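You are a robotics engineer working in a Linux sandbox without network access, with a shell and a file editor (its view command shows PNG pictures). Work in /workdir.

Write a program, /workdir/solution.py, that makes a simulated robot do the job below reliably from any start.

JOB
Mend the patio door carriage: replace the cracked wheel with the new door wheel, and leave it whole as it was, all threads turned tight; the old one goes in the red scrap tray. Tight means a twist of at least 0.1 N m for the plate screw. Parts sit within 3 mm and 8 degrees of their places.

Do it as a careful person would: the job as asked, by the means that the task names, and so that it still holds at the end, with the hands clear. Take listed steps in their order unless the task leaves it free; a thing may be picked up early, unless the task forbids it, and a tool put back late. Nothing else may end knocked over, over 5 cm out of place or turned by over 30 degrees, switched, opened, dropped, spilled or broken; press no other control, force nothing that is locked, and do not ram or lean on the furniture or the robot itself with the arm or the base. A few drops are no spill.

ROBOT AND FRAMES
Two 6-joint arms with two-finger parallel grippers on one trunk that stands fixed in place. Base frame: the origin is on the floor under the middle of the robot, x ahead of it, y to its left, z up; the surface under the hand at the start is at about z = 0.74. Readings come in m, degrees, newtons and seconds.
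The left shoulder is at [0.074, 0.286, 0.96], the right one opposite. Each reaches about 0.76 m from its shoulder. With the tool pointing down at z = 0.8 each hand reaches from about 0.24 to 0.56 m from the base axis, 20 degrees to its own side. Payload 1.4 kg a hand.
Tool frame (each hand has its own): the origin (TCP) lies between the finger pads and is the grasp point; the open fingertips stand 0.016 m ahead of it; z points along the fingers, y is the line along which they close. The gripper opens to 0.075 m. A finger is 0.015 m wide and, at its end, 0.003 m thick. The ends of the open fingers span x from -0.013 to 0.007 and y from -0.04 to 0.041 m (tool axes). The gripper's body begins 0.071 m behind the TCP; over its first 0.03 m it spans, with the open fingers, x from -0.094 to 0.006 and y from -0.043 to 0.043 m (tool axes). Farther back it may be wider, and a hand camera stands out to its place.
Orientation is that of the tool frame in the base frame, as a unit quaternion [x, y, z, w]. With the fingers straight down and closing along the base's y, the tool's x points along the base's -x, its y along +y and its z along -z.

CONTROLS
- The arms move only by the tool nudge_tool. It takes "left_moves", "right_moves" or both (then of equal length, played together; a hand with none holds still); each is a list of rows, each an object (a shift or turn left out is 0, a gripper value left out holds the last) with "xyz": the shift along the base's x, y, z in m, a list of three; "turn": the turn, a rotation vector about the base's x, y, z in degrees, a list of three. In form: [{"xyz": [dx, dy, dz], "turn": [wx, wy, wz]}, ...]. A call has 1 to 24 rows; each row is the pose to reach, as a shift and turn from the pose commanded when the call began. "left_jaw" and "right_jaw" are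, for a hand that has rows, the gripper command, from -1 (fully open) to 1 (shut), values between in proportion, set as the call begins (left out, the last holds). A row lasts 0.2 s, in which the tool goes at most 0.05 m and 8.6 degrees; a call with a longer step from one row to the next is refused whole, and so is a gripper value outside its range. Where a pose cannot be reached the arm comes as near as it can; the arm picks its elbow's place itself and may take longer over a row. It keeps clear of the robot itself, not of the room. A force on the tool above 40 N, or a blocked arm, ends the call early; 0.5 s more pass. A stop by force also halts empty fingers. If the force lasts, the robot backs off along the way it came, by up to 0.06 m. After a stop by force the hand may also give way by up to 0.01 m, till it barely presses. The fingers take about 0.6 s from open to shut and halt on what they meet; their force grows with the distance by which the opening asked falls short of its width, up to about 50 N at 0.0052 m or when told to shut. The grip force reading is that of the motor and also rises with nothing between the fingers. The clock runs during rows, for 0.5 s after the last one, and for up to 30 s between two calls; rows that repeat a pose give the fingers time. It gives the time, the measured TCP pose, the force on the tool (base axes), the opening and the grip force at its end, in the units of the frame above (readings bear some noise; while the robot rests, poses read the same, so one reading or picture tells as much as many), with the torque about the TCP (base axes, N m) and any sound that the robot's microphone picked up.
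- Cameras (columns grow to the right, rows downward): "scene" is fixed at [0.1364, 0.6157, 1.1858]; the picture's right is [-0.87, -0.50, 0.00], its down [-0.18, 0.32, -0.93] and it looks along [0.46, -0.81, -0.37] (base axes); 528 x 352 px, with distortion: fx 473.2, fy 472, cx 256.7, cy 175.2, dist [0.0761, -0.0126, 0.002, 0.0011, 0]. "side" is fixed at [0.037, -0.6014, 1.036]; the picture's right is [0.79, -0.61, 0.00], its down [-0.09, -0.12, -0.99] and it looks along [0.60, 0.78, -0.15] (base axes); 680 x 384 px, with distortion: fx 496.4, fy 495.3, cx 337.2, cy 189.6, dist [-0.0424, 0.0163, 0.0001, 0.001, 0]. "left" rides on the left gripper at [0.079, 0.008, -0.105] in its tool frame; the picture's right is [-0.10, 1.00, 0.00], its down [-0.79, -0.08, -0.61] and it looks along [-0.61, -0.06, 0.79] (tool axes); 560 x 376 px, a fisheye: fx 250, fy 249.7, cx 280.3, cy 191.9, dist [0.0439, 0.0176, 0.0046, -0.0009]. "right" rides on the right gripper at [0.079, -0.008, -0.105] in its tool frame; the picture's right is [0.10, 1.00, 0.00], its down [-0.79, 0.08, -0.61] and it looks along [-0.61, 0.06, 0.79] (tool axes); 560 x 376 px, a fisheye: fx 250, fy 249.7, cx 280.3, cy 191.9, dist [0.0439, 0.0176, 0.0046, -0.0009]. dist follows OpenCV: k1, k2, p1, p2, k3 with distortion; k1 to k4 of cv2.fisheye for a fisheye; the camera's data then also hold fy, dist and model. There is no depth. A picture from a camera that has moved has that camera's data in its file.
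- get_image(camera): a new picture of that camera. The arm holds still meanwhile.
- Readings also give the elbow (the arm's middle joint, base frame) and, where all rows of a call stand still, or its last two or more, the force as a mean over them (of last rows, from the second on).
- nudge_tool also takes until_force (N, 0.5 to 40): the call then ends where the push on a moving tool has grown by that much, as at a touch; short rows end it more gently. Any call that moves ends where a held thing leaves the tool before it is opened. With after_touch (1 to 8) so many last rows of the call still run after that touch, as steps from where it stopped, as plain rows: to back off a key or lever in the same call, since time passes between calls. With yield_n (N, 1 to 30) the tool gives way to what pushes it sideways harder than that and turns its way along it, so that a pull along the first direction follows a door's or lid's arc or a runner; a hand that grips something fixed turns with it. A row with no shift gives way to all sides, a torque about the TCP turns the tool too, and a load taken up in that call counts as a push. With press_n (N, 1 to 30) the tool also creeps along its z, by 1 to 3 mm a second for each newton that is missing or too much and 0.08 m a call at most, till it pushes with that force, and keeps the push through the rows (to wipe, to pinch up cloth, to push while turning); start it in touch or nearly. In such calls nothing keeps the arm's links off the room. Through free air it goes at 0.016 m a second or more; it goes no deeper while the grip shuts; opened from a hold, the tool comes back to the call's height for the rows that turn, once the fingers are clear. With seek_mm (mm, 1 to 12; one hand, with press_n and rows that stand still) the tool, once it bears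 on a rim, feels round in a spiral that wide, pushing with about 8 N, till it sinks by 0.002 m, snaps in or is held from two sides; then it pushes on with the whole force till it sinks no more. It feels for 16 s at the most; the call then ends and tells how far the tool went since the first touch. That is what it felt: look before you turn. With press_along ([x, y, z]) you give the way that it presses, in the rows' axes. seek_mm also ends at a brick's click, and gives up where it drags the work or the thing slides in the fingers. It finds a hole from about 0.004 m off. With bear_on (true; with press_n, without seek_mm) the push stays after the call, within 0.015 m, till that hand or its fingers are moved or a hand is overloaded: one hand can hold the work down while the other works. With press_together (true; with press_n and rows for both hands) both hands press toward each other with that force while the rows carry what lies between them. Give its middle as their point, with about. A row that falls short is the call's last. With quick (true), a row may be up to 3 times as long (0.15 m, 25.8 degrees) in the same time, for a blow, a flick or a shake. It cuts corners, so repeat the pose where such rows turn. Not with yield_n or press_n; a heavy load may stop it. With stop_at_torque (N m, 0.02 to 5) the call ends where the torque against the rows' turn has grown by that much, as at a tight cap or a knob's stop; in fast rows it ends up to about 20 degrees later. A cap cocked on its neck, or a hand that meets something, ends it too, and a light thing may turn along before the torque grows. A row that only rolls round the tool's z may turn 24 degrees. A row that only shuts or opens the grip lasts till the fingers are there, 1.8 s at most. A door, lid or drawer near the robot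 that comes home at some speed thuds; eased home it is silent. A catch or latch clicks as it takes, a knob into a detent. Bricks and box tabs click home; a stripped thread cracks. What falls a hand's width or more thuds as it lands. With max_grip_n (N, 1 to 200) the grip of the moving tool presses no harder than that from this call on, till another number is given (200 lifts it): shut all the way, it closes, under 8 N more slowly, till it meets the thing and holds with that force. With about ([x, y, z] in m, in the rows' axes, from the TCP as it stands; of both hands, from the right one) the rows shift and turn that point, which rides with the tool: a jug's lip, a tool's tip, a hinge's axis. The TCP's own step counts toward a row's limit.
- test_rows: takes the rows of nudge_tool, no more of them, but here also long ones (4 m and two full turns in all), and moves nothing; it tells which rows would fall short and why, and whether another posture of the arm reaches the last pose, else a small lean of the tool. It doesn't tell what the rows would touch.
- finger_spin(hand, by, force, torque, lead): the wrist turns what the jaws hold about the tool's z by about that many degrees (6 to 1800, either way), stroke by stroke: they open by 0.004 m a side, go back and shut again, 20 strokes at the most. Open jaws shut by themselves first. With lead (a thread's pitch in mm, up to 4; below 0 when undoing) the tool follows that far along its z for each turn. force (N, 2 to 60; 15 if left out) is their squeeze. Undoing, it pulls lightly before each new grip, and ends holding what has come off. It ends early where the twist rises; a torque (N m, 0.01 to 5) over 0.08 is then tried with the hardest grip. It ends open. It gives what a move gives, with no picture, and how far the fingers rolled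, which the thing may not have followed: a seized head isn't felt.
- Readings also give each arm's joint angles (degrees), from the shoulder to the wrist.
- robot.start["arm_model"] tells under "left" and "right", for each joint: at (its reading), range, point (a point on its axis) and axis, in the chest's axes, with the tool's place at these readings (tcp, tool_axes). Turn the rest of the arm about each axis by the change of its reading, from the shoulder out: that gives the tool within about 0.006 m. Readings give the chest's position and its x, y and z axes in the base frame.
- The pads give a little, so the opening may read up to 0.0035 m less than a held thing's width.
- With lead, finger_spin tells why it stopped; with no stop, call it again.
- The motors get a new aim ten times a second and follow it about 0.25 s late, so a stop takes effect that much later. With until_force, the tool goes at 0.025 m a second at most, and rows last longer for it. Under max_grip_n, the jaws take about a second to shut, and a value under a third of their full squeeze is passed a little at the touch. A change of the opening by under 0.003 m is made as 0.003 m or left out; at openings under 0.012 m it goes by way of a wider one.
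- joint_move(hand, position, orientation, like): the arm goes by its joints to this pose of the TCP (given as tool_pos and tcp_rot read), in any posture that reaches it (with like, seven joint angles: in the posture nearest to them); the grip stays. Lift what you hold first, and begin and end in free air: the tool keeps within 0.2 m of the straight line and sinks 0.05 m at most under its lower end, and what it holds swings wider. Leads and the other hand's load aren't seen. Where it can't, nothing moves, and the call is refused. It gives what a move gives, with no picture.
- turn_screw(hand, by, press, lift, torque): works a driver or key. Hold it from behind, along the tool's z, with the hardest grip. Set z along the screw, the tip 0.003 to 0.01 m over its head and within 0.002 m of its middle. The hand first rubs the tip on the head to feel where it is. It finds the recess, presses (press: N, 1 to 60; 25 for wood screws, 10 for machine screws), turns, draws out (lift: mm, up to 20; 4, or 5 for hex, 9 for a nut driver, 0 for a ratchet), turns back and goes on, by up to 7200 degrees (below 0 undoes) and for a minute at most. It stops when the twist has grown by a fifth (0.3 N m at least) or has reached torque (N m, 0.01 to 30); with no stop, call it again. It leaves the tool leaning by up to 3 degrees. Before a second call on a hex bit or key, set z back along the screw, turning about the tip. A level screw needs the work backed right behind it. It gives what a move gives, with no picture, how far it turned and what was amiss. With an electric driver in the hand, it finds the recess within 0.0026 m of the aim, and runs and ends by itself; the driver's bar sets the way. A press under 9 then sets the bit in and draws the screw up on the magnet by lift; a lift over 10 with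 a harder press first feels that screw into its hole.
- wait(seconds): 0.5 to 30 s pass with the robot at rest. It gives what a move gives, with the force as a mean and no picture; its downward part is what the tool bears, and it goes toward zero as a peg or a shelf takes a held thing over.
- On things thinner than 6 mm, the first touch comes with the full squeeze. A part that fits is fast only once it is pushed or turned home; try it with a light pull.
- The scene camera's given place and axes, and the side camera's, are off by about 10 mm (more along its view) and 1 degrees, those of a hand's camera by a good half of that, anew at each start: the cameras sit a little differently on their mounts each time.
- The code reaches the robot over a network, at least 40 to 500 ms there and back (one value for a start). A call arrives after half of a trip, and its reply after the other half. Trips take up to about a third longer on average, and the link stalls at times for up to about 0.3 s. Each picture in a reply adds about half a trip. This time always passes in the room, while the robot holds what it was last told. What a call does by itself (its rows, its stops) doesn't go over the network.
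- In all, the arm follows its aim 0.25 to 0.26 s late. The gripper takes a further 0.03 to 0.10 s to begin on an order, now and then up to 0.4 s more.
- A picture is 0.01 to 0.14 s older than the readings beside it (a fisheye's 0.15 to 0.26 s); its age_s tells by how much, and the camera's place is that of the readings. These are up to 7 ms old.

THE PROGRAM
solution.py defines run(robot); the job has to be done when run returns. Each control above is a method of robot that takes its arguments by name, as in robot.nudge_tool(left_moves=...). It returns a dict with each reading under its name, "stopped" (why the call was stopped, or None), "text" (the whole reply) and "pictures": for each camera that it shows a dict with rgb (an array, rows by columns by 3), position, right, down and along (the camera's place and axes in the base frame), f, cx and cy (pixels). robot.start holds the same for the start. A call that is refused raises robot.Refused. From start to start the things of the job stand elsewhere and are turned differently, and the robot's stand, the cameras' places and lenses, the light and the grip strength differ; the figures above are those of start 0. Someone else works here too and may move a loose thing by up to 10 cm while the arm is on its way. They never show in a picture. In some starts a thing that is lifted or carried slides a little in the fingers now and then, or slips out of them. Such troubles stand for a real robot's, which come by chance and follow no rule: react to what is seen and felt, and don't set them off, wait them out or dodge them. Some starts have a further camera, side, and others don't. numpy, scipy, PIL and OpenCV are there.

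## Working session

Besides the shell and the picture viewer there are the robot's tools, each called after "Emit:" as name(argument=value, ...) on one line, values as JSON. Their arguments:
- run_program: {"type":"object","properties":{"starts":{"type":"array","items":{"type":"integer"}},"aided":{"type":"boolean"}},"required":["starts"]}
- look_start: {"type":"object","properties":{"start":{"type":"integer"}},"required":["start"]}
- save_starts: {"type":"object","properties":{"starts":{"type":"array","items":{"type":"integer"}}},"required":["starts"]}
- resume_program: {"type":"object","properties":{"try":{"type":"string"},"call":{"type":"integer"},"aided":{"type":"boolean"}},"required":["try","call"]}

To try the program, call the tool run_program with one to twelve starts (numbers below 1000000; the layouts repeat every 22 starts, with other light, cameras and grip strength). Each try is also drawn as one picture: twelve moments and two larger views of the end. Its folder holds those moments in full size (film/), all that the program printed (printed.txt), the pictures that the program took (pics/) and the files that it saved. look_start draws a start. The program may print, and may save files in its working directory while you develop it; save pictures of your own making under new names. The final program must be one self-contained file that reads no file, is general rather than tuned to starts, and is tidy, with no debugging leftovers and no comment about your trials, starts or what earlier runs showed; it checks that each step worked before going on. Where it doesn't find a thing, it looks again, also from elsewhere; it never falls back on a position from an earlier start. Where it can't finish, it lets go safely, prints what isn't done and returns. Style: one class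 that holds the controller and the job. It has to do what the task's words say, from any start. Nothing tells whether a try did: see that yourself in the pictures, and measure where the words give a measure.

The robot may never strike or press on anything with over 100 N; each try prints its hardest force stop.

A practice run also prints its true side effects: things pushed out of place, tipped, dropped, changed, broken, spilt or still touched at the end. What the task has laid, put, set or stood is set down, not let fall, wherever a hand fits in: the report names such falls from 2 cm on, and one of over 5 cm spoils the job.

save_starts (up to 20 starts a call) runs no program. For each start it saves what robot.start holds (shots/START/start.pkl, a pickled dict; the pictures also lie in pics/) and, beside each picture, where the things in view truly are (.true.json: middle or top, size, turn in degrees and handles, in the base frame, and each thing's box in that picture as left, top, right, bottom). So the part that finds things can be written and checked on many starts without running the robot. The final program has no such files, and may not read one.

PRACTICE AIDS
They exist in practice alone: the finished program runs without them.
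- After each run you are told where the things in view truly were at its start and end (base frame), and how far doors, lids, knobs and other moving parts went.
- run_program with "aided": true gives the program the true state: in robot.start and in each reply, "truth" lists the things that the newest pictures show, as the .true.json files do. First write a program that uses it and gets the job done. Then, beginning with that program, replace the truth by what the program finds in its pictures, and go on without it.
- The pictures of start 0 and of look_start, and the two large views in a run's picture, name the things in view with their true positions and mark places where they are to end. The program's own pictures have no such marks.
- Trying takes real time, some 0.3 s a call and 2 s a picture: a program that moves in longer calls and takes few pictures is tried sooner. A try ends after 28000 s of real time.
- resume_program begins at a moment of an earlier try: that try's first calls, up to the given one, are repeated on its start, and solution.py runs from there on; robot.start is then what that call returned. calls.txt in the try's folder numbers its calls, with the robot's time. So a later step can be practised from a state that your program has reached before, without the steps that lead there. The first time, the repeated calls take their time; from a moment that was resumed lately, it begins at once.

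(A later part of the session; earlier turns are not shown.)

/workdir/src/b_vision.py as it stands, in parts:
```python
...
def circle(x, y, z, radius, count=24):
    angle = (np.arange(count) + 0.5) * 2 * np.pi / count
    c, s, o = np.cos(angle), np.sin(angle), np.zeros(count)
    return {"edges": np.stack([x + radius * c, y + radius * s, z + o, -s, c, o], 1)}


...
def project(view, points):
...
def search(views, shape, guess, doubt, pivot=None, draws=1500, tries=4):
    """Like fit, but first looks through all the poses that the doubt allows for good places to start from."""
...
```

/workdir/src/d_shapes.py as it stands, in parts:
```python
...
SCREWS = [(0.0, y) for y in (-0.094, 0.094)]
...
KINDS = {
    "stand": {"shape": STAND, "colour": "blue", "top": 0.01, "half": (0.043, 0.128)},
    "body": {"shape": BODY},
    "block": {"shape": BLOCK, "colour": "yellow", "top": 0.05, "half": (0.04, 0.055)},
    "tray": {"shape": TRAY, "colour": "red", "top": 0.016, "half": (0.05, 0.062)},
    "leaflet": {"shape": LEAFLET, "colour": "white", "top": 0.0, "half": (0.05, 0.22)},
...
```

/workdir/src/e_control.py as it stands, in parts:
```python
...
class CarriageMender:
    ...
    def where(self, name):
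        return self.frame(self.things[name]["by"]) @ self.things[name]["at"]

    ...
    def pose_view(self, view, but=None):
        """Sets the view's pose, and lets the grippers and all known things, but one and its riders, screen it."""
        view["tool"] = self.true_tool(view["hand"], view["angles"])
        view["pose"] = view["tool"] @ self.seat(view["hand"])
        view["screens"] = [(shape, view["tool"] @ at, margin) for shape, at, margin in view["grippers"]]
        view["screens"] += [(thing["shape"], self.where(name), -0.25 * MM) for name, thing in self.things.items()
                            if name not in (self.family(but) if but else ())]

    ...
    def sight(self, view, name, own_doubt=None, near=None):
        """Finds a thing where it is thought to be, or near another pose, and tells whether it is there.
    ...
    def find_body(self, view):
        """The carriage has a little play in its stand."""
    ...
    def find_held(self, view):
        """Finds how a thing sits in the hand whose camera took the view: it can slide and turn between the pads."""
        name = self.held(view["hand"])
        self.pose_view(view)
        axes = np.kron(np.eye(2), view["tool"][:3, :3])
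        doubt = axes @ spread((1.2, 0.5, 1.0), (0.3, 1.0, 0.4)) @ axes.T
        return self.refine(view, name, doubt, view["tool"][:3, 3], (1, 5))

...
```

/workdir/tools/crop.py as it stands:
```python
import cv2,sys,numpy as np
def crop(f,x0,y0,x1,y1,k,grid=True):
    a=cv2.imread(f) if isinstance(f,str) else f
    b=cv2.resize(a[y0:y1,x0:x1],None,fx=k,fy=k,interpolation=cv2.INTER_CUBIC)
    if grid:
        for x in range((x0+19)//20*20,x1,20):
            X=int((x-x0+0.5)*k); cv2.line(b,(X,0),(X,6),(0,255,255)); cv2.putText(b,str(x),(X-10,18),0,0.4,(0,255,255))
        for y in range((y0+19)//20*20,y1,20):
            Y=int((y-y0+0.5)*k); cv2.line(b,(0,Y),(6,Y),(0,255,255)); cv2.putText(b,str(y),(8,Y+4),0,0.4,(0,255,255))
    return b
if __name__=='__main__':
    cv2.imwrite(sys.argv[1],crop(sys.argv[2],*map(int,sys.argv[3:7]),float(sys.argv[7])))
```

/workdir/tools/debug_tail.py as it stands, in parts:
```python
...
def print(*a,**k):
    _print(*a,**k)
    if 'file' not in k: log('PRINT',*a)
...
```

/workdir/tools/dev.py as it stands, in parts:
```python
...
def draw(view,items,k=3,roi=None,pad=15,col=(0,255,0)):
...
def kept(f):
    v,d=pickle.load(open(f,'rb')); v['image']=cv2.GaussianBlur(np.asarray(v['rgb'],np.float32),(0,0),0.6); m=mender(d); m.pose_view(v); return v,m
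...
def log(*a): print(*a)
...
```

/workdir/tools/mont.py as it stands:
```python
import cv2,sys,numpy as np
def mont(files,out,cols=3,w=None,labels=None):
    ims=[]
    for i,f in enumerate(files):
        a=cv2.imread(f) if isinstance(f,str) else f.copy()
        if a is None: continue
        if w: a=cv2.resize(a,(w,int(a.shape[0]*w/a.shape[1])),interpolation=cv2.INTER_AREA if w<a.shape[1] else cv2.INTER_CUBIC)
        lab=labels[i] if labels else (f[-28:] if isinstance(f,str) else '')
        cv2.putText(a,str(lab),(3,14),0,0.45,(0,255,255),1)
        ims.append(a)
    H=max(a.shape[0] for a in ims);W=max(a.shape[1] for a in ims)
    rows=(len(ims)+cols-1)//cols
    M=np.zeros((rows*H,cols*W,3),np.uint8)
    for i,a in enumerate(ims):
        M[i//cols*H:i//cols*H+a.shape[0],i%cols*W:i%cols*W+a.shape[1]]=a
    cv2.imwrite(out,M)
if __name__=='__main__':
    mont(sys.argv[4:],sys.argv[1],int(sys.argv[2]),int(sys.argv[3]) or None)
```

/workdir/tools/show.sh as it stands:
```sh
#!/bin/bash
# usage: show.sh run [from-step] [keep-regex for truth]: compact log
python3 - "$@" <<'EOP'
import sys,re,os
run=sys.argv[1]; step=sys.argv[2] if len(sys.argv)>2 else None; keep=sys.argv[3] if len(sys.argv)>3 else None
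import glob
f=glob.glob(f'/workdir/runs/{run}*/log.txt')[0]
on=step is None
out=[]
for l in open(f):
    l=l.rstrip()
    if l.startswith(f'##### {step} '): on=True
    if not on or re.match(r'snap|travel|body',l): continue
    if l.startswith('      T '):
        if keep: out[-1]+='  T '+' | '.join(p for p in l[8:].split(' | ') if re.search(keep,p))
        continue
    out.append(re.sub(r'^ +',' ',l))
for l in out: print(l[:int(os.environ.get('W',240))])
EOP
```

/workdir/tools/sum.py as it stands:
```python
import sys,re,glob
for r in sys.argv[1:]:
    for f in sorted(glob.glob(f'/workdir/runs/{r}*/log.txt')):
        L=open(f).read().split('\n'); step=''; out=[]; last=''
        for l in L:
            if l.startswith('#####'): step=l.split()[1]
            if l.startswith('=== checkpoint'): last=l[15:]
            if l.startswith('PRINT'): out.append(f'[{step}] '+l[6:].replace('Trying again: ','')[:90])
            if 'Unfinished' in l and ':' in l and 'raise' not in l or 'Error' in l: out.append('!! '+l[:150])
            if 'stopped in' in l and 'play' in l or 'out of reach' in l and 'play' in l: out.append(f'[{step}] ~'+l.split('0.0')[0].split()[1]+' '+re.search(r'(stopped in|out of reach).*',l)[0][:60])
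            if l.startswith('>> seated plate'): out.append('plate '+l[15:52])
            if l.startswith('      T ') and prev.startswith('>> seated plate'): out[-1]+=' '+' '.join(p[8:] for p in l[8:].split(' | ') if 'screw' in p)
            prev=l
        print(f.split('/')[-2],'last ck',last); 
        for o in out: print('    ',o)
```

Emit:
run_program(starts=[1,2,3,4,5,6], aided=true)

```text
start 1: the program ran to its end; ended at 624 s after 276 calls; force stops 0; side effects: bog block power is still touched; picture: runs/026_start1/film.png
truly, at the start (base frame, m): door wheel middle [0.357, -0.237, 0.748], turned -124.0 degrees; door wheel middle [0.484, -0.14, 0.764], turned -90.0 degrees; side plate middle [0.49, -0.1, 0.788], turned -90.0 degrees; plate screw middle [0.49, -0.006, 0.782], turned -90.0 degrees; plate screw middle [0.49, -0.194, 0.782], turned -90.0 degrees; cracked wheel middle [0.484, -0.06, 0.764], turned -90.0 degrees; red scrap tray top [0.557, 0.178, 0.744], turned 23.0 degrees; electric cross screwdriver middle [0.502, -0.374, 0.899], turned -68.0 degrees; way bar (green end pushed in: it drives in; red: o middle [0.498, -0.376, 0.848], slid to 0.005 (shut -0.005, open 0.005); carriage body middle [0.49, -0.1, 0.767], turned -90.0 degrees; electric cross screwdriver shaft middle [0.503, -0.374, 0.795], turned to -0.0 degrees (shut 0.0, open 360.0); tool block middle [0.503, -0.373, 0.775], turned -68.0 degrees; scrap tray middle [0.557, 0.178, 0.754], turned -67.0 degrees
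truly, at the end (base frame, m): door wheel middle [0.484, -0.06, 0.764], turned -131.0 degrees; door wheel middle [0.484, -0.14, 0.764], turned -91.0 degrees; side plate middle [0.49, -0.1, 0.788], turned -89.0 degrees; plate screw middle [0.49, -0.006, 0.786], turned 154.0 degrees; plate screw middle [0.49, -0.194, 0.786], turned 52.0 degrees; cracked wheel middle [0.559, 0.177, 0.752], turned -112.0 degrees; red scrap tray top [0.557, 0.178, 0.744], turned 23.0 degrees; electric cross screwdriver middle [0.423, -0.029, 1.022], turned -68.0 degrees; way bar (green end pushed in: it drives in; red: o middle [0.417, -0.009, 0.976], slid to -0.005 (shut -0.005, open 0.005); electric cross screwdriver shaft middle [0.402, 0.009, 0.927], turned to 10286.5 degrees (shut 0.0, open 360.0); carriage body middle [0.49, -0.1, 0.767], turned -90.0 degrees; scrap tray middle [0.557, 0.178, 0.754], turned -67.0 degrees; leaflet middle [0.777, -0.073, 0.873], turned -86.0 degrees; tool block middle [0.502, -0.373, 0.775], turned -68.0 degrees
truly, parts that move: way bar (green end pushed in: it drives in; red: o slides from -5 (shut) to 5 (open) mm: 5 at the start, -5 to 5 on the way, -5 at the end; electric cross screwdriver shaft turns from 0 (shut) to 360 (open) degrees: -0 at the start, -0 to 10286.5 on the way, 10286.5 at the end
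Trying again: the left hand can't make out the driver.
Trying again: the left hand can't make out the driver.
Trying again: the left hand can't make out the driver.
Trying again: the left hand can't make out the driver.
Trying again: the left hand can't make out the driver.
Traceback (most recent call last):
  File "solution.py", line 1523, in develop
    log('#####',i,what); m.attempt(*step); m.next_step=i+1; checkpoint(m,'%02d'%(i+1))
                         ~~~~~~~~~^^^^^^^
  File "solution.py", line 1445, in attempt
    raise Unfinished(str(trouble))
<run_path>.Unfinished: the left hand can't make out the driver

start 2: the program ran to its end; ended at 829 s after 322 calls; force stops 0; side effects: none; picture: runs/026_start2/film.png
truly, at the start (base frame, m): door wheel middle [0.371, -0.125, 0.748], turned -103.0 degrees; door wheel middle [0.484, -0.04, 0.764], turned -90.0 degrees; side plate middle [0.49, 0.0, 0.788], turned -90.0 degrees; plate screw middle [0.49, 0.094, 0.782], turned -90.0 degrees; plate screw middle [0.49, -0.094, 0.782], turned -90.0 degrees; cracked wheel middle [0.484, 0.04, 0.764], turned -90.0 degrees; red scrap tray top [0.611, 0.108, 0.744], turned -124.0 degrees; electric cross screwdriver middle [0.6, -0.225, 0.899], turned -117.0 degrees; carriage body middle [0.49, 0.0, 0.767], turned -90.0 degrees; way bar (green end pushed in: it drives in; red: o middle [0.596, -0.223, 0.848], slid to 0.005 (shut -0.005, open 0.005); electric cross screwdriver shaft middle [0.601, -0.225, 0.795], turned to -0.0 degrees (shut 0.0, open 360.0); tool block middle [0.601, -0.226, 0.775], turned -117.0 degrees
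truly, at the end (base frame, m): door wheel middle [0.484, 0.04, 0.764], turned -123.0 degrees; spacer ring middle [0.484, 0.04, 0.775], turned -106.0 degrees; door wheel middle [0.484, -0.04, 0.764], turned -90.0 degrees; side plate middle [0.49, 0.0, 0.788], turned -90.0 degrees; plate screw middle [0.49, 0.094, 0.782], turned -76.0 degrees; plate screw middle [0.49, -0.094, 0.782], turned -167.0 degrees; cracked wheel middle [0.615, 0.106, 0.752], turned -139.0 degrees; red scrap tray top [0.611, 0.108, 0.744], turned -124.0 degrees; electric cross screwdriver middle [0.6, -0.226, 0.899], turned -118.0 degrees; way bar (green end pushed in: it drives in; red: o middle [0.596, -0.223, 0.848], slid to 0.005 (shut -0.005, open 0.005); electric cross screwdriver shaft middle [0.601, -0.226, 0.795], turned to 10502.3 degrees (shut 0.0, open 360.0); tool block middle [0.601, -0.226, 0.775], turned -117.0 degrees; carriage body middle [0.49, 0.0, 0.767], turned -90.0 degrees; scrap tray middle [0.611, 0.108, 0.754], turned 146.0 degrees; leaflet middle [0.838, 0.064, 0.873], turned -80.0 degrees
truly, parts that move: way bar (green end pushed in: it drives in; red: o slides from -5 (shut) to 5 (open) mm: 5 at the start, -5 to 5 on the way, 5 at the end; electric cross screwdriver shaft turns from 0 (shut) to 360 (open) degrees: -0 at the start, -0 to 13575.1 on the way, 10502.3 at the end

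start 3: the program ran to its end; ended at 753 s after 316 calls; force stops 0; side effects: none; picture: runs/026_start3/film.png
truly, at the start (base frame, m): door wheel middle [0.582, 0.0, 0.748], turned -44.0 degrees; door wheel middle [0.484, -0.14, 0.764], turned -90.0 degrees; side plate middle [0.49, -0.1, 0.788], turned -90.0 degrees; plate screw middle [0.49, -0.006, 0.782], turned -90.0 degrees; plate screw middle [0.49, -0.194, 0.782], turned -90.0 degrees; cracked wheel middle [0.484, -0.06, 0.764], turned -90.0 degrees; red scrap tray top [0.509, 0.137, 0.744], turned 22.0 degrees; carriage body middle [0.49, -0.1, 0.767], turned -90.0 degrees; electric cross screwdriver middle [0.63, -0.349, 0.899], turned -68.0 degrees; scrap tray middle [0.509, 0.137, 0.754], turned -68.0 degrees; way bar (green end pushed in: it drives in; red: o middle [0.626, -0.35, 0.848], slid to 0.005 (shut -0.005, open 0.005); electric cross screwdriver shaft middle [0.631, -0.348, 0.795], turned to -0.0 degrees (shut 0.0, open 360.0); tool block middle [0.631, -0.348, 0.775], turned -68.0 degrees
truly, at the end (base frame, m): door wheel middle [0.484, -0.06, 0.764], turned -64.0 degrees; spacer ring middle [0.484, -0.06, 0.775], turned -90.0 degrees; door wheel middle [0.484, -0.14, 0.764], turned -90.0 degrees; spacer ring middle [0.484, -0.14, 0.775], turned -90.0 degrees; side plate middle [0.49, -0.101, 0.788], turned -90.0 degrees; plate screw middle [0.49, -0.006, 0.786], turned 165.0 degrees; plate screw middle [0.49, -0.194, 0.786], turned 149.0 degrees; cracked wheel middle [0.51, 0.137, 0.752], turned -123.0 degrees; red scrap tray top [0.509, 0.136, 0.744], turned 22.0 degrees; tool block middle [0.632, -0.347, 0.775], turned -69.0 degrees; electric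 cross screwdriver middle [0.766, -0.313, 0.806], turned -82.0 degrees; way bar (green end pushed in: it drives in; red: o middle [0.789, -0.31, 0.851], slid to -0.005 (shut -0.005, open 0.005); electric cross screwdriver shaft middle [0.822, -0.305, 0.893], turned to 12320.2 degrees (shut 0.0, open 360.0); carriage body middle [0.49, -0.1, 0.767], turned -90.0 degrees; leaflet middle [0.829, -0.145, 0.873], turned -81.0 degrees; scrap tray middle [0.509, 0.136, 0.754], turned -68.0 degrees
truly, parts that move: way bar (green end pushed in: it drives in; red: o slides from -5 (shut) to 5 (open) mm: 5 at the start, -5 to 5 on the way, -5 at the end; electric cross screwdriver shaft turns from 0 (shut) to 360 (open) degrees: -0 at the start, -0 to 12320.2 on the way, 12320.2 at the end
Trying again: the new wheel slipped out of the fingers.
Trying again: the new wheel slipped out of the fingers.
Trying again: the driver can't be made out.
Trying again: the driver can't be made out.
Trying again: the driver can't be made out.
Trying again: the driver can't be made out.
Trying again: the driver can't be made out.
Traceback (most recent call last):
  File "solution.py", line 1523, in develop
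    log('#####',i,what); m.attempt(*step); m.next_step=i+1; checkpoint(m,'%02d'%(i+1))
                         ~~~~~~~~~^^^^^^^
  File "solution.py", line 1445, in attempt
    raise Unfinished(str(trouble))
<run_path>.Unfinished: the driver can't be made out

start 4: the program ran to its end; ended at 269 s after 98 calls; force stops 1, the hardest at 40 N; side effects: bog block power is still touched; picture: runs/026_start4/film.png
truly, at the start (base frame, m): door wheel middle [0.69, -0.207, 0.748], turned 79.0 degrees; door wheel middle [0.534, -0.24, 0.764], turned -90.0 degrees; side plate middle [0.54, -0.2, 0.788], turned -90.0 degrees; plate screw middle [0.54, -0.106, 0.782], turned -90.0 degrees; plate screw middle [0.54, -0.294, 0.782], turned -90.0 degrees; cracked wheel middle [0.534, -0.16, 0.764], turned -90.0 degrees; red scrap tray top [0.659, 0.032, 0.744], turned -18.0 degrees; electric cross screwdriver middle [0.556, -0.42, 0.899], turned -76.0 degrees; way bar (green end pushed in: it drives in; red: o middle [0.552, -0.421, 0.848], slid to 0.005 (shut -0.005, open 0.005); carriage body middle [0.54, -0.2, 0.767], turned -90.0 degrees; electric cross screwdriver shaft middle [0.557, -0.419, 0.795], turned to -0.0 degrees (shut 0.0, open 360.0); tool block middle [0.557, -0.419, 0.775], turned -76.0 degrees; scrap tray middle [0.659, 0.032, 0.754], turned -108.0 degrees
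truly, at the end (base frame, m): door wheel middle [0.69, -0.207, 0.748], turned 79.0 degrees; door wheel middle [0.534, -0.24, 0.764], turned -90.0 degrees; side plate middle [0.54, -0.2, 0.788], turned -90.0 degrees; plate screw middle [0.54, -0.106, 0.782], turned -90.0 degrees; plate screw middle [0.54, -0.294, 0.782], turned -90.0 degrees; cracked wheel middle [0.534, -0.16, 0.764], turned -90.0 degrees; red scrap tray top [0.659, 0.032, 0.744], turned -18.0 degrees; electric cross screwdriver middle [0.536, -0.294, 0.938], turned -89.0 degrees; way bar (green end pushed in: it drives in; red: o middle [0.538, -0.294, 0.888], slid to -0.005 (shut -0.005, open 0.005); electric cross screwdriver shaft middle [0.529, -0.294, 0.835], turned to 1161.0 degrees (shut 0.0, open 360.0); carriage body middle [0.54, -0.2, 0.767], turned -90.0 degrees; tool block middle [0.557, -0.419, 0.775], turned -76.0 degrees; leaflet middle [0.863, -0.112, 0.873], turned -95.0 degrees; scrap tray middle [0.659, 0.032, 0.754], turned -108.0 degrees
truly, parts that move: way bar (green end pushed in: it drives in; red: o slides from -5 (shut) to 5 (open) mm: 5 at the start, -5 to 5 on the way, -5 at the end; electric cross screwdriver shaft turns from 0 (shut) to 360 (open) degrees: -0 at the start, -0 to 1161 on the way, 1161 at the end
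Trying again: the screw didn't go all the way.
Trying again: the bit missed the recess.
Trying again: the bit missed the recess.
Trying again: the arm stopped early: stopped in row 4 (right hand): the force on the tool passed its limit at 40 N (the readings are from after the stop); the commanded pose is now the measured one.
Trying again: the bit missed the recess.
Traceback (most recent call last):
  File "solution.py", line 1523, in develop
    log('#####',i,what); m.attempt(*step); m.next_step=i+1; checkpoint(m,'%02d'%(i+1))
                         ~~~~~~~~~^^^^^^^
  File "solution.py", line 1445, in attempt
    raise Unfinished(str(trouble))
<run_path>.Unfinished: the bit missed the recess

start 5: the program ran to its end; ended at 305 s after 136 calls; force stops 0; side effects: bog block power is still touched; picture: runs/026_start5/film.png
truly, at the start (base frame, m): door wheel middle [0.348, -0.027, 0.748], turned 151.0 degrees; door wheel middle [0.484, -0.09, 0.764], turned -90.0 degrees; side plate middle [0.49, -0.05, 0.788], turned -90.0 degrees; plate screw middle [0.49, 0.044, 0.782], turned -90.0 degrees; plate screw middle [0.49, -0.144, 0.782], turned -90.0 degrees; cracked wheel middle [0.484, -0.01, 0.764], turned -90.0 degrees; red scrap tray top [0.566, 0.166, 0.744], turned 27.0 degrees; electric cross screwdriver middle [0.512, -0.284, 0.899], turned -63.0 degrees; way bar (green end pushed in: it drives in; red: o middle [0.508, -0.286, 0.848], slid to 0.005 (shut -0.005, open 0.005); carriage body middle [0.49, -0.05, 0.767], turned -90.0 degrees; electric cross screwdriver shaft middle [0.513, -0.284, 0.795], turned to -0.0 degrees (shut 0.0, open 360.0); tool block middle [0.513, -0.284, 0.775], turned -63.0 degrees; scrap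 tray middle [0.566, 0.166, 0.754], turned -63.0 degrees
truly, at the end (base frame, m): door wheel middle [0.348, -0.027, 0.748], turned 151.0 degrees; door wheel middle [0.484, -0.09, 0.764], turned -90.0 degrees; side plate middle [0.49, -0.05, 0.788], turned -90.0 degrees; plate screw middle [0.49, 0.044, 0.782], turned -90.0 degrees; plate screw middle [0.49, -0.144, 0.786], turned -100.0 degrees; cracked wheel middle [0.484, -0.01, 0.764], turned -90.0 degrees; red scrap tray top [0.566, 0.166, 0.744], turned 27.0 degrees; electric cross screwdriver middle [0.492, -0.145, 0.965], turned -73.0 degrees; way bar (green end pushed in: it drives in; red: o middle [0.494, -0.144, 0.915], slid to -0.005 (shut -0.005, open 0.005); electric cross screwdriver shaft middle [0.487, -0.147, 0.861], turned to 12825.1 degrees (shut 0.0, open 360.0); carriage body middle [0.49, -0.05, 0.767], turned -90.0 degrees; tool block middle [0.513, -0.284, 0.775], turned -63.0 degrees; leaflet middle [0.812, -0.099, 0.873], turned -82.0 degrees; scrap tray middle [0.566, 0.166, 0.754], turned -63.0 degrees
truly, parts that move: way bar (green end pushed in: it drives in; red: o slides from -5 (shut) to 5 (open) mm: 5 at the start, -5 to 5 on the way, -5 at the end; electric cross screwdriver shaft turns from 0 (shut) to 360 (open) degrees: -0 at the start, -0 to 12825.1 on the way, 12825.1 at the end
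Trying again: the screw didn't go all the way.
Trying again: the screw didn't go all the way.
Trying again: the screw didn't go all the way.
Trying again: the screw didn't go all the way.
Trying again: the screw didn't go all the way.
Traceback (most recent call last):
  File "solution.py", line 1523, in develop
    log('#####',i,what); m.attempt(*step); m.next_step=i+1; checkpoint(m,'%02d'%(i+1))
                         ~~~~~~~~~^^^^^^^
  File "solution.py", line 1445, in attempt
    raise Unfinished(str(trouble))
<run_path>.Unfinished: the screw didn't go all the way

start 6: the program ran to its end; ended at 272 s after 118 calls; force stops 0; side effects: bog block power is still touched; picture: runs/026_start6/film.png
truly, at the start (base frame, m): door wheel middle [0.647, -0.001, 0.748], turned -128.0 degrees; door wheel middle [0.484, -0.09, 0.764], turned -90.0 degrees; side plate middle [0.49, -0.05, 0.788], turned -90.0 degrees; plate screw middle [0.49, 0.044, 0.782], turned -90.0 degrees; plate screw middle [0.49, -0.144, 0.782], turned -90.0 degrees; cracked wheel middle [0.484, -0.01, 0.764], turned -90.0 degrees; red scrap tray top [0.418, 0.17, 0.744], turned -156.0 degrees; electric cross screwdriver middle [0.515, -0.268, 0.899], turned -89.0 degrees; way bar (green end pushed in: it drives in; red: o middle [0.51, -0.268, 0.848], slid to 0.005 (shut -0.005, open 0.005); scrap tray middle [0.418, 0.17, 0.754], turned 114.0 degrees; carriage body middle [0.49, -0.05, 0.767], turned -90.0 degrees; electric cross screwdriver shaft middle [0.515, -0.268, 0.795], turned to -0.0 degrees (shut 0.0, open 360.0); tool block middle [0.516, -0.268, 0.775], turned -89.0 degrees
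truly, at the end (base frame, m): door wheel middle [0.647, -0.001, 0.748], turned -128.0 degrees; door wheel middle [0.484, -0.09, 0.764], turned -90.0 degrees; side plate middle [0.49, -0.05, 0.788], turned -90.0 degrees; plate screw middle [0.49, 0.044, 0.782], turned -90.0 degrees; plate screw middle [0.49, -0.144, 0.782], turned -89.0 degrees; cracked wheel middle [0.484, -0.01, 0.764], turned -90.0 degrees; red scrap tray top [0.418, 0.17, 0.744], turned -156.0 degrees; electric cross screwdriver middle [0.491, -0.144, 0.966], turned -69.0 degrees; way bar (green end pushed in: it drives in; red: o middle [0.494, -0.143, 0.915], slid to -0.005 (shut -0.005, open 0.005); electric cross screwdriver shaft middle [0.488, -0.146, 0.862], turned to 6341.2 degrees (shut 0.0, open 360.0); tool block middle [0.516, -0.268, 0.775], turned -89.0 degrees; carriage body middle [0.49, -0.05, 0.767], turned -90.0 degrees; scrap tray middle [0.418, 0.17, 0.754], turned 114.0 degrees; leaflet middle [0.833, -0.076, 0.873], turned -78.0 degrees
truly, parts that move: way bar (green end pushed in: it drives in; red: o slides from -5 (shut) to 5 (open) mm: 5 at the start, -5 to 5 on the way, -5 at the end; electric cross screwdriver shaft turns from 0 (shut) to 360 (open) degrees: -0 at the start, -0 to 6341.2 on the way, 6341.2 at the end
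Trying again: the bit missed the recess.
Trying again: the screw didn't go all the way.
Trying again: the bit missed the recess.
Trying again: the screw didn't go all the way.
Trying again: the screw didn't go all the way.
Traceback (most recent call last):
  File "solution.py", line 1523, in develop
    log('#####',i,what); m.attempt(*step); m.next_step=i+1; checkpoint(m,'%02d'%(i+1))
                         ~~~~~~~~~^^^^^^^
  File "solution.py", line 1445, in attempt
    raise Unfinished(str(trouble))
<run_path>.Unfinished: the screw didn't go all the way
```

```bash
cd /workdir; python3 tools/sum.py 026 | cut -c1-150; for s in 6 4; do echo; W=150 tools/show.sh 026_start$s 2 'shaft' | grep "^>>\|PRINT\|refine" | sed 's/  */ /g; s/driver@//; s/T r shaft/T/' | head -32; done
```

```text
026_start1 last ck 12 call 235 clock 523.3 cpu 37
     [1] ~35 stopped in row 1 (left hand): the held thing left the tool; 
     plate  [-0.3, 0.0, 0.6, -0.1, -0.2, 0.1]   [0, 94, 46] 0 [0, -94, 46] 0
     [12] the left hand can't make out the driver.
     [12] the left hand can't make out the driver.
     [12] the left hand can't make out the driver.
     [12] the left hand can't make out the driver.
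     [12] the left hand can't make out the driver.
     [12] Traceback (most recent call last):
     !! <run_path>.Unfinished: the left hand can't make out the driver
026_start2 last ck 16 call 322 clock 829.2 cpu 39
     [1] ~38 stopped in row 1 (left hand): the held thing left the tool; 
     plate  [-0.0, 0.0, 0.2, -0.0, -0.3, -0.0]   [5, 97, 47] 0 [0, -94, 46] 0
     [12] ~269 stopped in row 1 (left hand): the held thing left the tool; 
026_start3 last ck 11 call 300 clock 716.4 cpu 39
     [8] ~181 stopped in row 4 (right hand): the held thing left the tool;
     [8] the new wheel slipped out of the fingers.
     [8] ~221 stopped in row 5 (right hand): the held thing left the tool;
     [8] the new wheel slipped out of the fingers.
     plate  [-0.5, -0.2, 0.9, -0.3, -0.1, -0.2]  [0, 94, 46] 0 [0, -94, 46] 0
     [11] the driver can't be made out.
     [11] the driver can't be made out.
     [11] the driver can't be made out.
     [11] the driver can't be made out.
     [11] the driver can't be made out.
     [11] Traceback (most recent call last):
     !! <run_path>.Unfinished: the driver can't be made out
026_start4 last ck 02 call 41 clock 123.5 cpu 18
     [1] ~35 stopped in row 1 (left hand): the held thing left the tool; 
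     [2] the screw didn't go all the way.
     [2] the bit missed the recess.
     [2] the bit missed the recess.
     [2] ~85 stopped in row 4 (right hand): the force on the tool passed 
     [2] the arm stopped early: stopped in row 4 (right hand): the force on the tool passed its lim
     [2] the bit missed the recess.
     [2] Traceback (most recent call last):
     !! <run_path>.Unfinished: the bit missed the recess
026_start5 last ck 02 call 46 clock 125.7 cpu 22
     [2] the screw didn't go all the way.
     [2] the screw didn't go all the way.
     [2] the screw didn't go all the way.
     [2] the screw didn't go all the way.
     [2] the screw didn't go all the way.
     [2] Traceback (most recent call last):
     !! <run_path>.Unfinished: the screw didn't go all the way
026_start6 last ck 02 call 50 clock 134.4 cpu 24
     [2] the bit missed the recess.
     [2] the screw didn't go all the way.
     [2] the bit missed the recess.
     [2] the screw didn't go all the way.
     [2] the screw didn't go all the way.
     [2] Traceback (most recent call last):
     !! <run_path>.Unfinished: the screw didn't go all the way

refine driver 0.78 65 [-0.0, 0.0, -0.4, 0.2, -0.3, -0.0] 1
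refine driver 0.75 63 [0.1, -0.0, -0.3, 0.2, -0.2, -0.0] 1
>> over the screw [-0.3, -94.1, 54.2] T [-1, -94, 55] 0.0
>> down [0.8, -93.8, 51.3] T [0, -94, 52] 0.0
>> set in [-1.7, -96.1, 48.5] T [-3, -96, 50] 0.0
PRINT Trying again: the bit missed the recess.
refine driver 0.78 66 [0.0, 0.0, -0.2, 0.0, -0.3, 0.0] 1
refine driver 0.74 62 [0.1, -0.0, -0.2, 0.2, -0.2, -0.0] 1
>> over the screw [0.2, -94.4, 54.7] T [-2, -96, 56] 0.0
>> down [1.0, -94.9, 49.1] T [-1, -96, 50] 0.0
>> set in [0.7, -95.2, 48.1] T [-1, -96, 50] 0.0
>> running [-0.01, -0.09, 0.02] [0.5, -0.6, 9.5] [0.1, -96.1, 47.5] T [-2, -97, 50] 316.9
>> running [0.0, -0.04, -0.04] [0.3, 0.7, 10.4] [0.4, -96.2, 47.4] T [-1, -97, 50] 792.5
>> running [-0.03, 0.0, -0.02] [0.4, -0.2, 9.4] [0.4, -96.2, 47.4] T [-2, -97, 50] 1562.8
>> running [0.01, -0.1, -0.01] [-0.2, -0.2, 9.8] [0.5, -96.2, 47.4] T [-1, -97, 50] 2245.5
>> running [0.02, -0.04, -0.01] [-0.1, 0.5, 9.9] [0.5, -96.2, 47.4] T [-1, -97, 50] 2922.0
>> running [0.04, -0.07, 0.02] [0.7, 0.1, 9.3] [0.3, -96.3, 47.4] T [-1, -97, 50] 3614.0
>> eased [ 1.1 -1.2 0.9] -0.1 False True 0.0 [1.1, -95.2, 48.2] T [-1, -97, 50] 4679.4
>> drawn 0 [-0.03, 0.02, 0.0] [-0.3, 0.2, -3.4] [-1.2, -94.9, 53.4] T [-4, -96, 54] 4679.4
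>> off the screw [-0.7, -94.5, 75.8] T [-2, -95, 77] 4679.4
PRINT Trying again: the screw didn't go all the way.
refine driver 0.8 68 [-0.2, -0.1, -0.1, -0.0, -0.2, 0.0] 1
refine driver 0.71 60 [-0.0, -0.1, -0.1, 0.2, -0.1, -0.0] 1
>> over the screw [-0.1, -94.2, 54.8] T [-2, -96, 56] 4679.4
>> down [1.3, -93.7, 48.7] T [-1, -96, 50] 4679.4
>> set in [2.3, -92.2, 46.5] T [0, -94, 48] 4679.4
PRINT Trying again: the bit missed the recess.
refine driver 0.83 70 [-0.2, -0.0, 0.0, -0.0, -0.2, 0.0] 1
refine driver 0.71 59 [-0.0, -0.0, 0.0, 0.1, -0.0, -0.0] 1
>> over the screw [-0.3, -93.5, 53.0] T [-3, -96, 54] 4679.4
>> down [0.3, -94.1, 48.4] T [-3, -96, 50] 4679.4
>> set in [0.2, -94.9, 48.2] T [-3, -96, 50] 4679.4

refine driver 0.78 64 [0.3, -0.1, -0.3, 0.1, -0.0, -0.0] 1
refine driver 0.7 57 [0.0, 0.0, -0.2, -0.0, -0.1, -0.0] 1
>> over the screw [-0.5, -94.5, 54.3] T [-6, -94, 56] 0.0
>> down [-0.7, -93.9, 47.9] T [-6, -94, 49] 0.0
>> set in [-0.3, -93.5, 47.7] T [-6, -94, 49] 0.0
>> running [-0.1, -0.1, -0.01] [0.5, 0.3, 8.0] [-4.8, -96.6, 42.9] T [-11, -97, 46] 271.5
>> running [-0.16, -0.11, 0.02] [-1.0, -1.2, 6.0] [-3.5, -101.5, 43.1] T [-10, -103, 46] 751.4
>> eased [-1.6 -3.3 -3.4] 0.2 False False 0.02 [-1.6, -97.3, 43.9] T [-7, -99, 46] 1074.5
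>> drawn 0 [-0.03, -0.02, -0.04] [-0.3, -0.8, -3.6] [-0.9, -95.8, 49.9] T [-6, -97, 52] 1074.5
>> off the screw [-1.3, -95.3, 71.0] T [-6, -96, 73] 1074.5
PRINT Trying again: the screw didn't go all the way.
refine driver 0.79 65 [0.2, -0.1, 0.1, 0.0, -0.1, -0.0] 1
refine driver 0.67 55 [-0.0, -0.0, -0.0, 0.1, -0.0, -0.0] 1
>> over the screw [-0.1, -94.0, 55.4] T [-5, -95, 57] 1074.5
>> down [2.9, -94.4, 51.0] T [-3, -95, 53] 1074.5
>> set in [-4.9, -94.2, 43.9] T [-11, -96, 46] 1074.5
PRINT Trying again: the bit missed the recess.
refine driver 0.79 65 [0.0, -0.0, -0.0, -0.0, -0.1, -0.0] 1
refine driver 0.66 54 [-0.0, 0.0, 0.0, 0.0, -0.0, 0.0] 1
>> over the screw [-0.0, -94.1, 54.0] T [-5, -95, 56] 1074.5
>> down [-2.2, -94.2, 46.2] T [-8, -95, 48] 1074.5
>> set in [-4.1, -94.3, 43.7] T [-10, -96, 46] 1074.5
PRINT Trying again: the bit missed the recess.
refine driver 0.81 66 [0.0, -0.0, -0.0, -0.0, -0.0, -0.0] 1
refine driver 0.66 54 [-0.1, -0.0, -0.0, 0.1, 0.0, -0.0] 1
>> over the screw [-0.1, -94.5, 54.3] T [-6, -95, 56] 1074.5
>> down [-0.1, -93.9, 48.0] T [-6, -95, 50] 1074.5
>> set in [0.3, -94.3, 48.1] T [-6, -95, 50] 1074.5
PRINT Trying again: the arm stopped early: stopped in row 4 (right hand): the force on the tool passed its limit at 40 N (the readings are from after 
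refine driver 0.76 62 [0.1, -0.0, 0.3, 0.0, -0.1, -0.0] 1
refine driver 0.66 54 [-0.0, 0.0, 0.1, -0.1, 0.0, 0.0] 1
>> over the screw [1.2, -94.5, 53.3] stops so far: 1, the hardest at 40 N T [-5, -95, 55] 1161.0
```

```bash
cd /workdir; for s in 4 5 6; do grep -A14 "##### 2" runs/026_start$s/log.txt | grep snap | tr '\n' ' '; grep "snap right" runs/026_start$s/log.txt | tail -1; done; cat > /tmp/a.py <<'EOF'
exec(open('/workdir/tools/dev.py').read())
import re
ims=[]
for s in (4,5,6,2):
    fs=re.findall(r'snap right (v_\d+)',open(f'/workdir/runs/026_start{s}/log.txt').read().split('##### 2')[1])
    for f in fs[3:4] if s!=2 else fs[1:2]:
        v,m=kept(f'/workdir/runs/026_start{s}/{f}.pkl')
        m.sight(v,'stand'); m.find_body(v); m.find_held(v); m.pose_view(v,'driver')
        u=project(v,m.where('driver')[None,:3,3])[0]; print(s,u,np.degrees(Rotation.from_matrix(m.things['driver']['at'][:3,:3]).as_rotvec()))
        y0=max(0,int(u[1]-25)); roi=(int(u[0]-32),y0,int(u[0]+32),y0+130)
        a=draw(v,[],k=5,roi=roi)
        b=draw(v,[(KINDS['driver']['shape'],m.where('driver')),([circle(*SCREWS[0],0.05,0.0055,10),circle(*SCREWS[0],0.05,0.0001,3)],m.where('body'))],k=5,roi=roi)
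        ims.append(np.vstack([a,b]))
cv2.imwrite('/workdir/view/a.png',np.hstack(ims))
EOF
rm view/a.png; python3 /tmp/a.py | grep -v "^body\|^sight"
```

```text
snap right v_44 snap right v_46 snap right v_90
snap right v_48 snap right v_50 snap right v_125
snap right v_52 snap right v_54 snap right v_108
refine driver 0.67 55 [-0.   -0.02 -0.04  0.06 -0.03 -0.  ] 1
4 [283.4532  30.0692] [   0.6405 -154.5893    0.3448]
refine driver 0.74 64 [ 0.01 -0.   -0.01  0.1  -0.04  0.01] 1
5 [295.8642  30.8279] [   0.2819 -152.9652    0.7401]
refine driver 0.74 62 [ 0.07 -0.04 -0.19  0.21 -0.16 -0.02] 1
6 [282.3121  39.4919] [   0.1323 -153.175     0.3872]
refine driver 0.7 62 [ 0.04 -0.04 -0.27  0.2  -0.33 -0.02] 1
2 [291.4345   6.7169] [   0.1941 -144.4292    0.0447]
```

View /workdir/view/a.png

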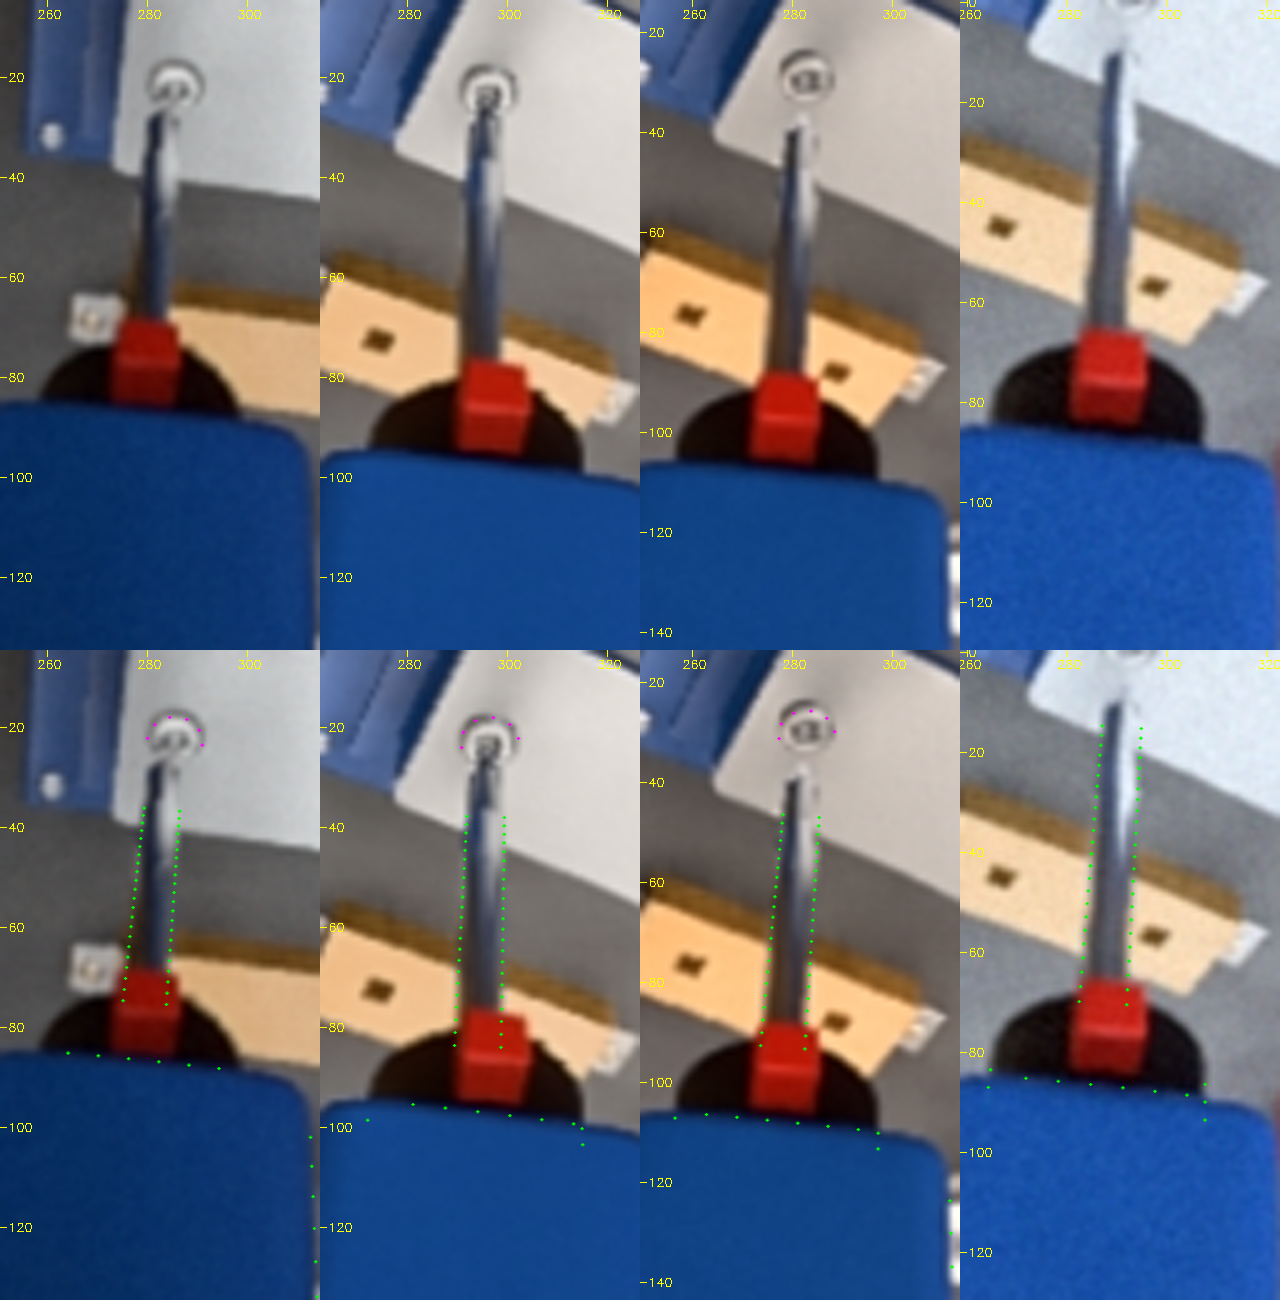

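```bash
cd /workdir; W=150 tools/show.sh 026_start5 2 'shaft' | grep "^>>\|PRINT" | sed 's/  */ /g; s/driver@//; s/T r shaft/T/' | head -16;  echo; W=170 tools/show.sh 026_start1 12 | grep -v "^ play" | head -8; W=170 tools/show.sh 026_start1 1 | grep -v "^ play" | head -4; echo; python3 - <<'EOF'
import re
prev=None;step=''
L=open('/workdir/runs/026_start3/log.txt').read().split('\n')
for i,l in enumerate(L):
    if l.startswith('#####'): step=l
    if l.startswith('      T '):
        m=re.search(r'r shaft (\[.*?\])',l)
        if m and m[1]!=prev and int(step.split()[1])>=4: print(step,L[i-1][:70],m[1])
        if m: prev=m[1]
EOF
W=200 tools/show.sh 026_start3 8 'r wheel' | head -42 | grep -v "align\|sink\|stand"
```

```text
>> over the screw [1.1, -94.5, 54.0] T [-2, -97, 53] 0.0
>> down [1.0, -94.5, 50.5] T [-2, -97, 50] 0.0
>> set in [1.1, -94.6, 50.5] T [-2, -97, 50] 0.0
>> running [0.03, 0.0, -0.02] [-0.3, 0.5, 10.4] [2.3, -94.4, 50.5] T [-1, -97, 50] 344.8
>> running [-0.01, -0.05, 0.02] [0.2, 0.1, 9.1] [0.9, -95.4, 50.3] T [-2, -98, 50] 1213.8
>> running [0.04, 0.05, 0.01] [-1.0, -0.1, 11.0] [2.6, -94.3, 50.5] T [-1, -96, 50] 1759.9
>> running [0.0, 0.07, 0.0] [-0.7, 1.2, 13.0] [3.8, -92.1, 49.8] T [0, -94, 49] 2414.2
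>> eased [2.9 1.8 3.9] -0.8 False False 0.0 [2.9, -92.2, 51.2] T [0, -94, 50] 3001.7
>> drawn 0 [-0.02, 0.03, 0.02] [-1.2, -0.3, -3.1] [-1.2, -94.1, 58.1] T [-4, -97, 57] 3001.7
>> off the screw [0.1, -93.1, 80.5] T [-2, -96, 79] 3001.7
PRINT Trying again: the screw didn't go all the way.
>> over the screw [-0.4, -94.2, 54.2] T [-3, -97, 54] 3001.7
>> down [0.2, -93.5, 52.9] T [-3, -97, 52] 3001.7
>> set in [1.6, -94.2, 53.0] T [-2, -97, 53] 3028.1
>> running [-0.03, -0.11, -0.04] [0.7, 0.2, 9.1] [3.2, -93.6, 53.8] T [0, -98, 53] 3423.5
>> running [0.05, -0.1, 0.01] [1.2, 0.6, 8.7] [5.1, -93.4, 54.0] T [2, -97, 53] 4169.1

##### 12 set the driver's bar
refine driver 0.75 63 [-2.8, -0.1, -1.0, 0.9, -2.2, -1.3] 5
sight left driver 0.41 45 [-5.7, -1.5, -0.7, -0.5, 1.8, 0.1] 27.5
PRINT Trying again: the left hand can't make out the driver.
refine driver 0.68 59 [-0.0, 0.0, -0.1, 0.0, -0.1, -0.0] 1
sight left driver 0.38 42 [-3.7, -1.3, -0.5, -0.2, 0.9, -0.0] 8.7
PRINT Trying again: the left hand can't make out the driver.
refine driver 0.69 61 [-0.0, -0.0, -0.0, 0.0, -0.1, -0.0] 1
##### 1 set the driver's bar
refine driver 0.64 55 [-0.7, -0.3, -0.5, -0.0, -0.1, -0.0] 5
sight left driver 0.6 72 [2.9, 0.3, -0.3, 0.0, -1.0, -0.2] 4.2
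bar 1.0 0.0

##### 4 put the driver back >> into the block [-68.8, 8.5, -126.3, 2.7, 23.6, 1.1]  driver@[2.3, - [-68, -264, 1]
##### 4 put the driver back >> stowed   [359, -202, 194]
##### 8 fit the new wheel
plan new wheel ('right', 0.5585053606381855)
 play 165 left 21 [2.9, -0.1, 0.6, 0.4, -0.4, -0.2] [0.3, -0.4, -0.2] 0.0566
 play 166 right 3 [0.5, 1.0, 0.3, 0.0, -0.4, -0.1] [0.4, -0.2, 0.1] 0.0592  {'max_grip_n': 200, 'right_jaw': -0.5733333333333333}
 play 167 right 24 [0.0, 0.4, 0.7, -0.2, -0.1, -0.2] [-2.5, -1.7, 0.7] 0.0592
 play 168 right 8 [1.0, 0.1, 2.2, 0.1, -0.3, -0.1] [-1.6, -0.2, 0.1] 0.0592
sight right new wheel 0.78 58 [-2.0, -0.7, 0.3, 0.1, -0.1, -0.0] 0.6
 play 170 right 15 [0.6, -0.7, 0.8, -0.0, -0.2, 0.0] [-0.1, -1.0, 0.3] 0.0592
sight right new wheel 0.71 52 [-0.5, -0.3, 0.3, 0.1, -0.1, -0.0] 0.6
 play 172 right 13 [-1.3, 0.1, -2.2, -0.1, 0.4, 0.1] [-1.0, -0.7, 0.2] 0.0592
 play 173 right 13 [-1.0, -0.2, -2.1, -0.0, 0.0, 0.0] [-0.1, 0.6, 0.7] 0.0592
 play 174 right 13 [0.5, 0.4, 1.8, -0.0, 0.0, 0.0] [-0.2, -0.2, -0.9] 0.0592
 play 175 right 6 [1.8, 1.5, 5.4, 0.2, -0.4, 0.0] [2.8, 2.6, -0.4] 0.0592
 play 176 right 2 [1.7, 1.3, 5.7, 0.3, -0.6, -0.0] [0.7, 0.3, -0.4] 0.0592
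 play 177 right 2 [1.9, 1.7, 5.4, 0.3, -0.8, -0.0] [0.9, 0.5, 0.4] 0.0592
>> at the new wheel [0.3, 0.4, 0.3, 0.1, -0.2, -0.0]  T r wheel [92, 100, 8] 0 | r wheel [-6, -40, 24] 0
 play 178 right 7 [1.9, 1.5, 5.3, 0.3, -0.8, 0.0] [0.0, 0.1, 0.6] 0.0415  {'max_grip_n': 25, 'right_jaw': 1.0}
 play 179 right 8 [-2.2, -0.9, -8.4, -0.6, 0.8, 0.1] [1.1, -0.6, -1.9] 0.0415
>> lifted new wheel [-2.1, -1.0, -8.4, -0.6, 0.8, 0.1]  new wheel@[88.9, 97.9, 16.3]  T r wheel [89, 99, 24] 1 | r wheel [-6, -40, 24] 0
refine new wheel 0.6 35 [-0.6, -0.5, -0.2, 0.5, -0.8, -0.0] 5
 play 181 right 24 [219.0, -81.7, 18.2, -0.3, 0.1, -22.8] [-3.9, -2.5, -0.1] 0.0053 stopped in row 4 (right hand): the held thing left the tool; the commanded pose is now the measured one  stopped in 
 play 182 right 3 [0.7, -0.3, 0.7, 0.3, -0.1, -0.0] [-0.8, -0.3, 0.2] 0.0571  {'max_grip_n': 200, 'right_jaw': -0.52}
PRINT Trying again: the new wheel slipped out of the fingers.
 play 183 right 8 [-0.6, -0.3, -5.8, -0.1, 0.1, 0.1] [0.7, -0.4, -0.2] 0.0571
 play 184 right 17 [1.4, 1.7, 0.1, 0.3, -0.4, 0.4] [2.6, 0.2, 1.3] 0.0571
spot new wheel 0.86 65 0.64 [ 0.5685 -0.0045  0.7404] 0
spot new wheel 0.35 12 0.08 [ 0.3558 -0.0266  0.7399] 0
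spot new wheel 0.31 15 0.07 [0.6952 0.0288 0.7405] 0
plan new wheel ('right', 0.5585053606381855)
 play 186 right 3 [1.3, 1.6, -0.1, 0.3, -0.4, 0.1] [-0.3, 0.0, 1.0] 0.0602  {'max_grip_n': 200, 'right_jaw': -0.5733333333333333}
 play 187 right 24 [0.6, 0.9, 2.8, 0.2, -0.3, -0.1] [0.7, 0.7, -0.9] 0.0602Traceback (most recent call last):
  File "<stdin>", line 15, in <module>
BrokenPipeError: [Errno 32] Broken pipe
```

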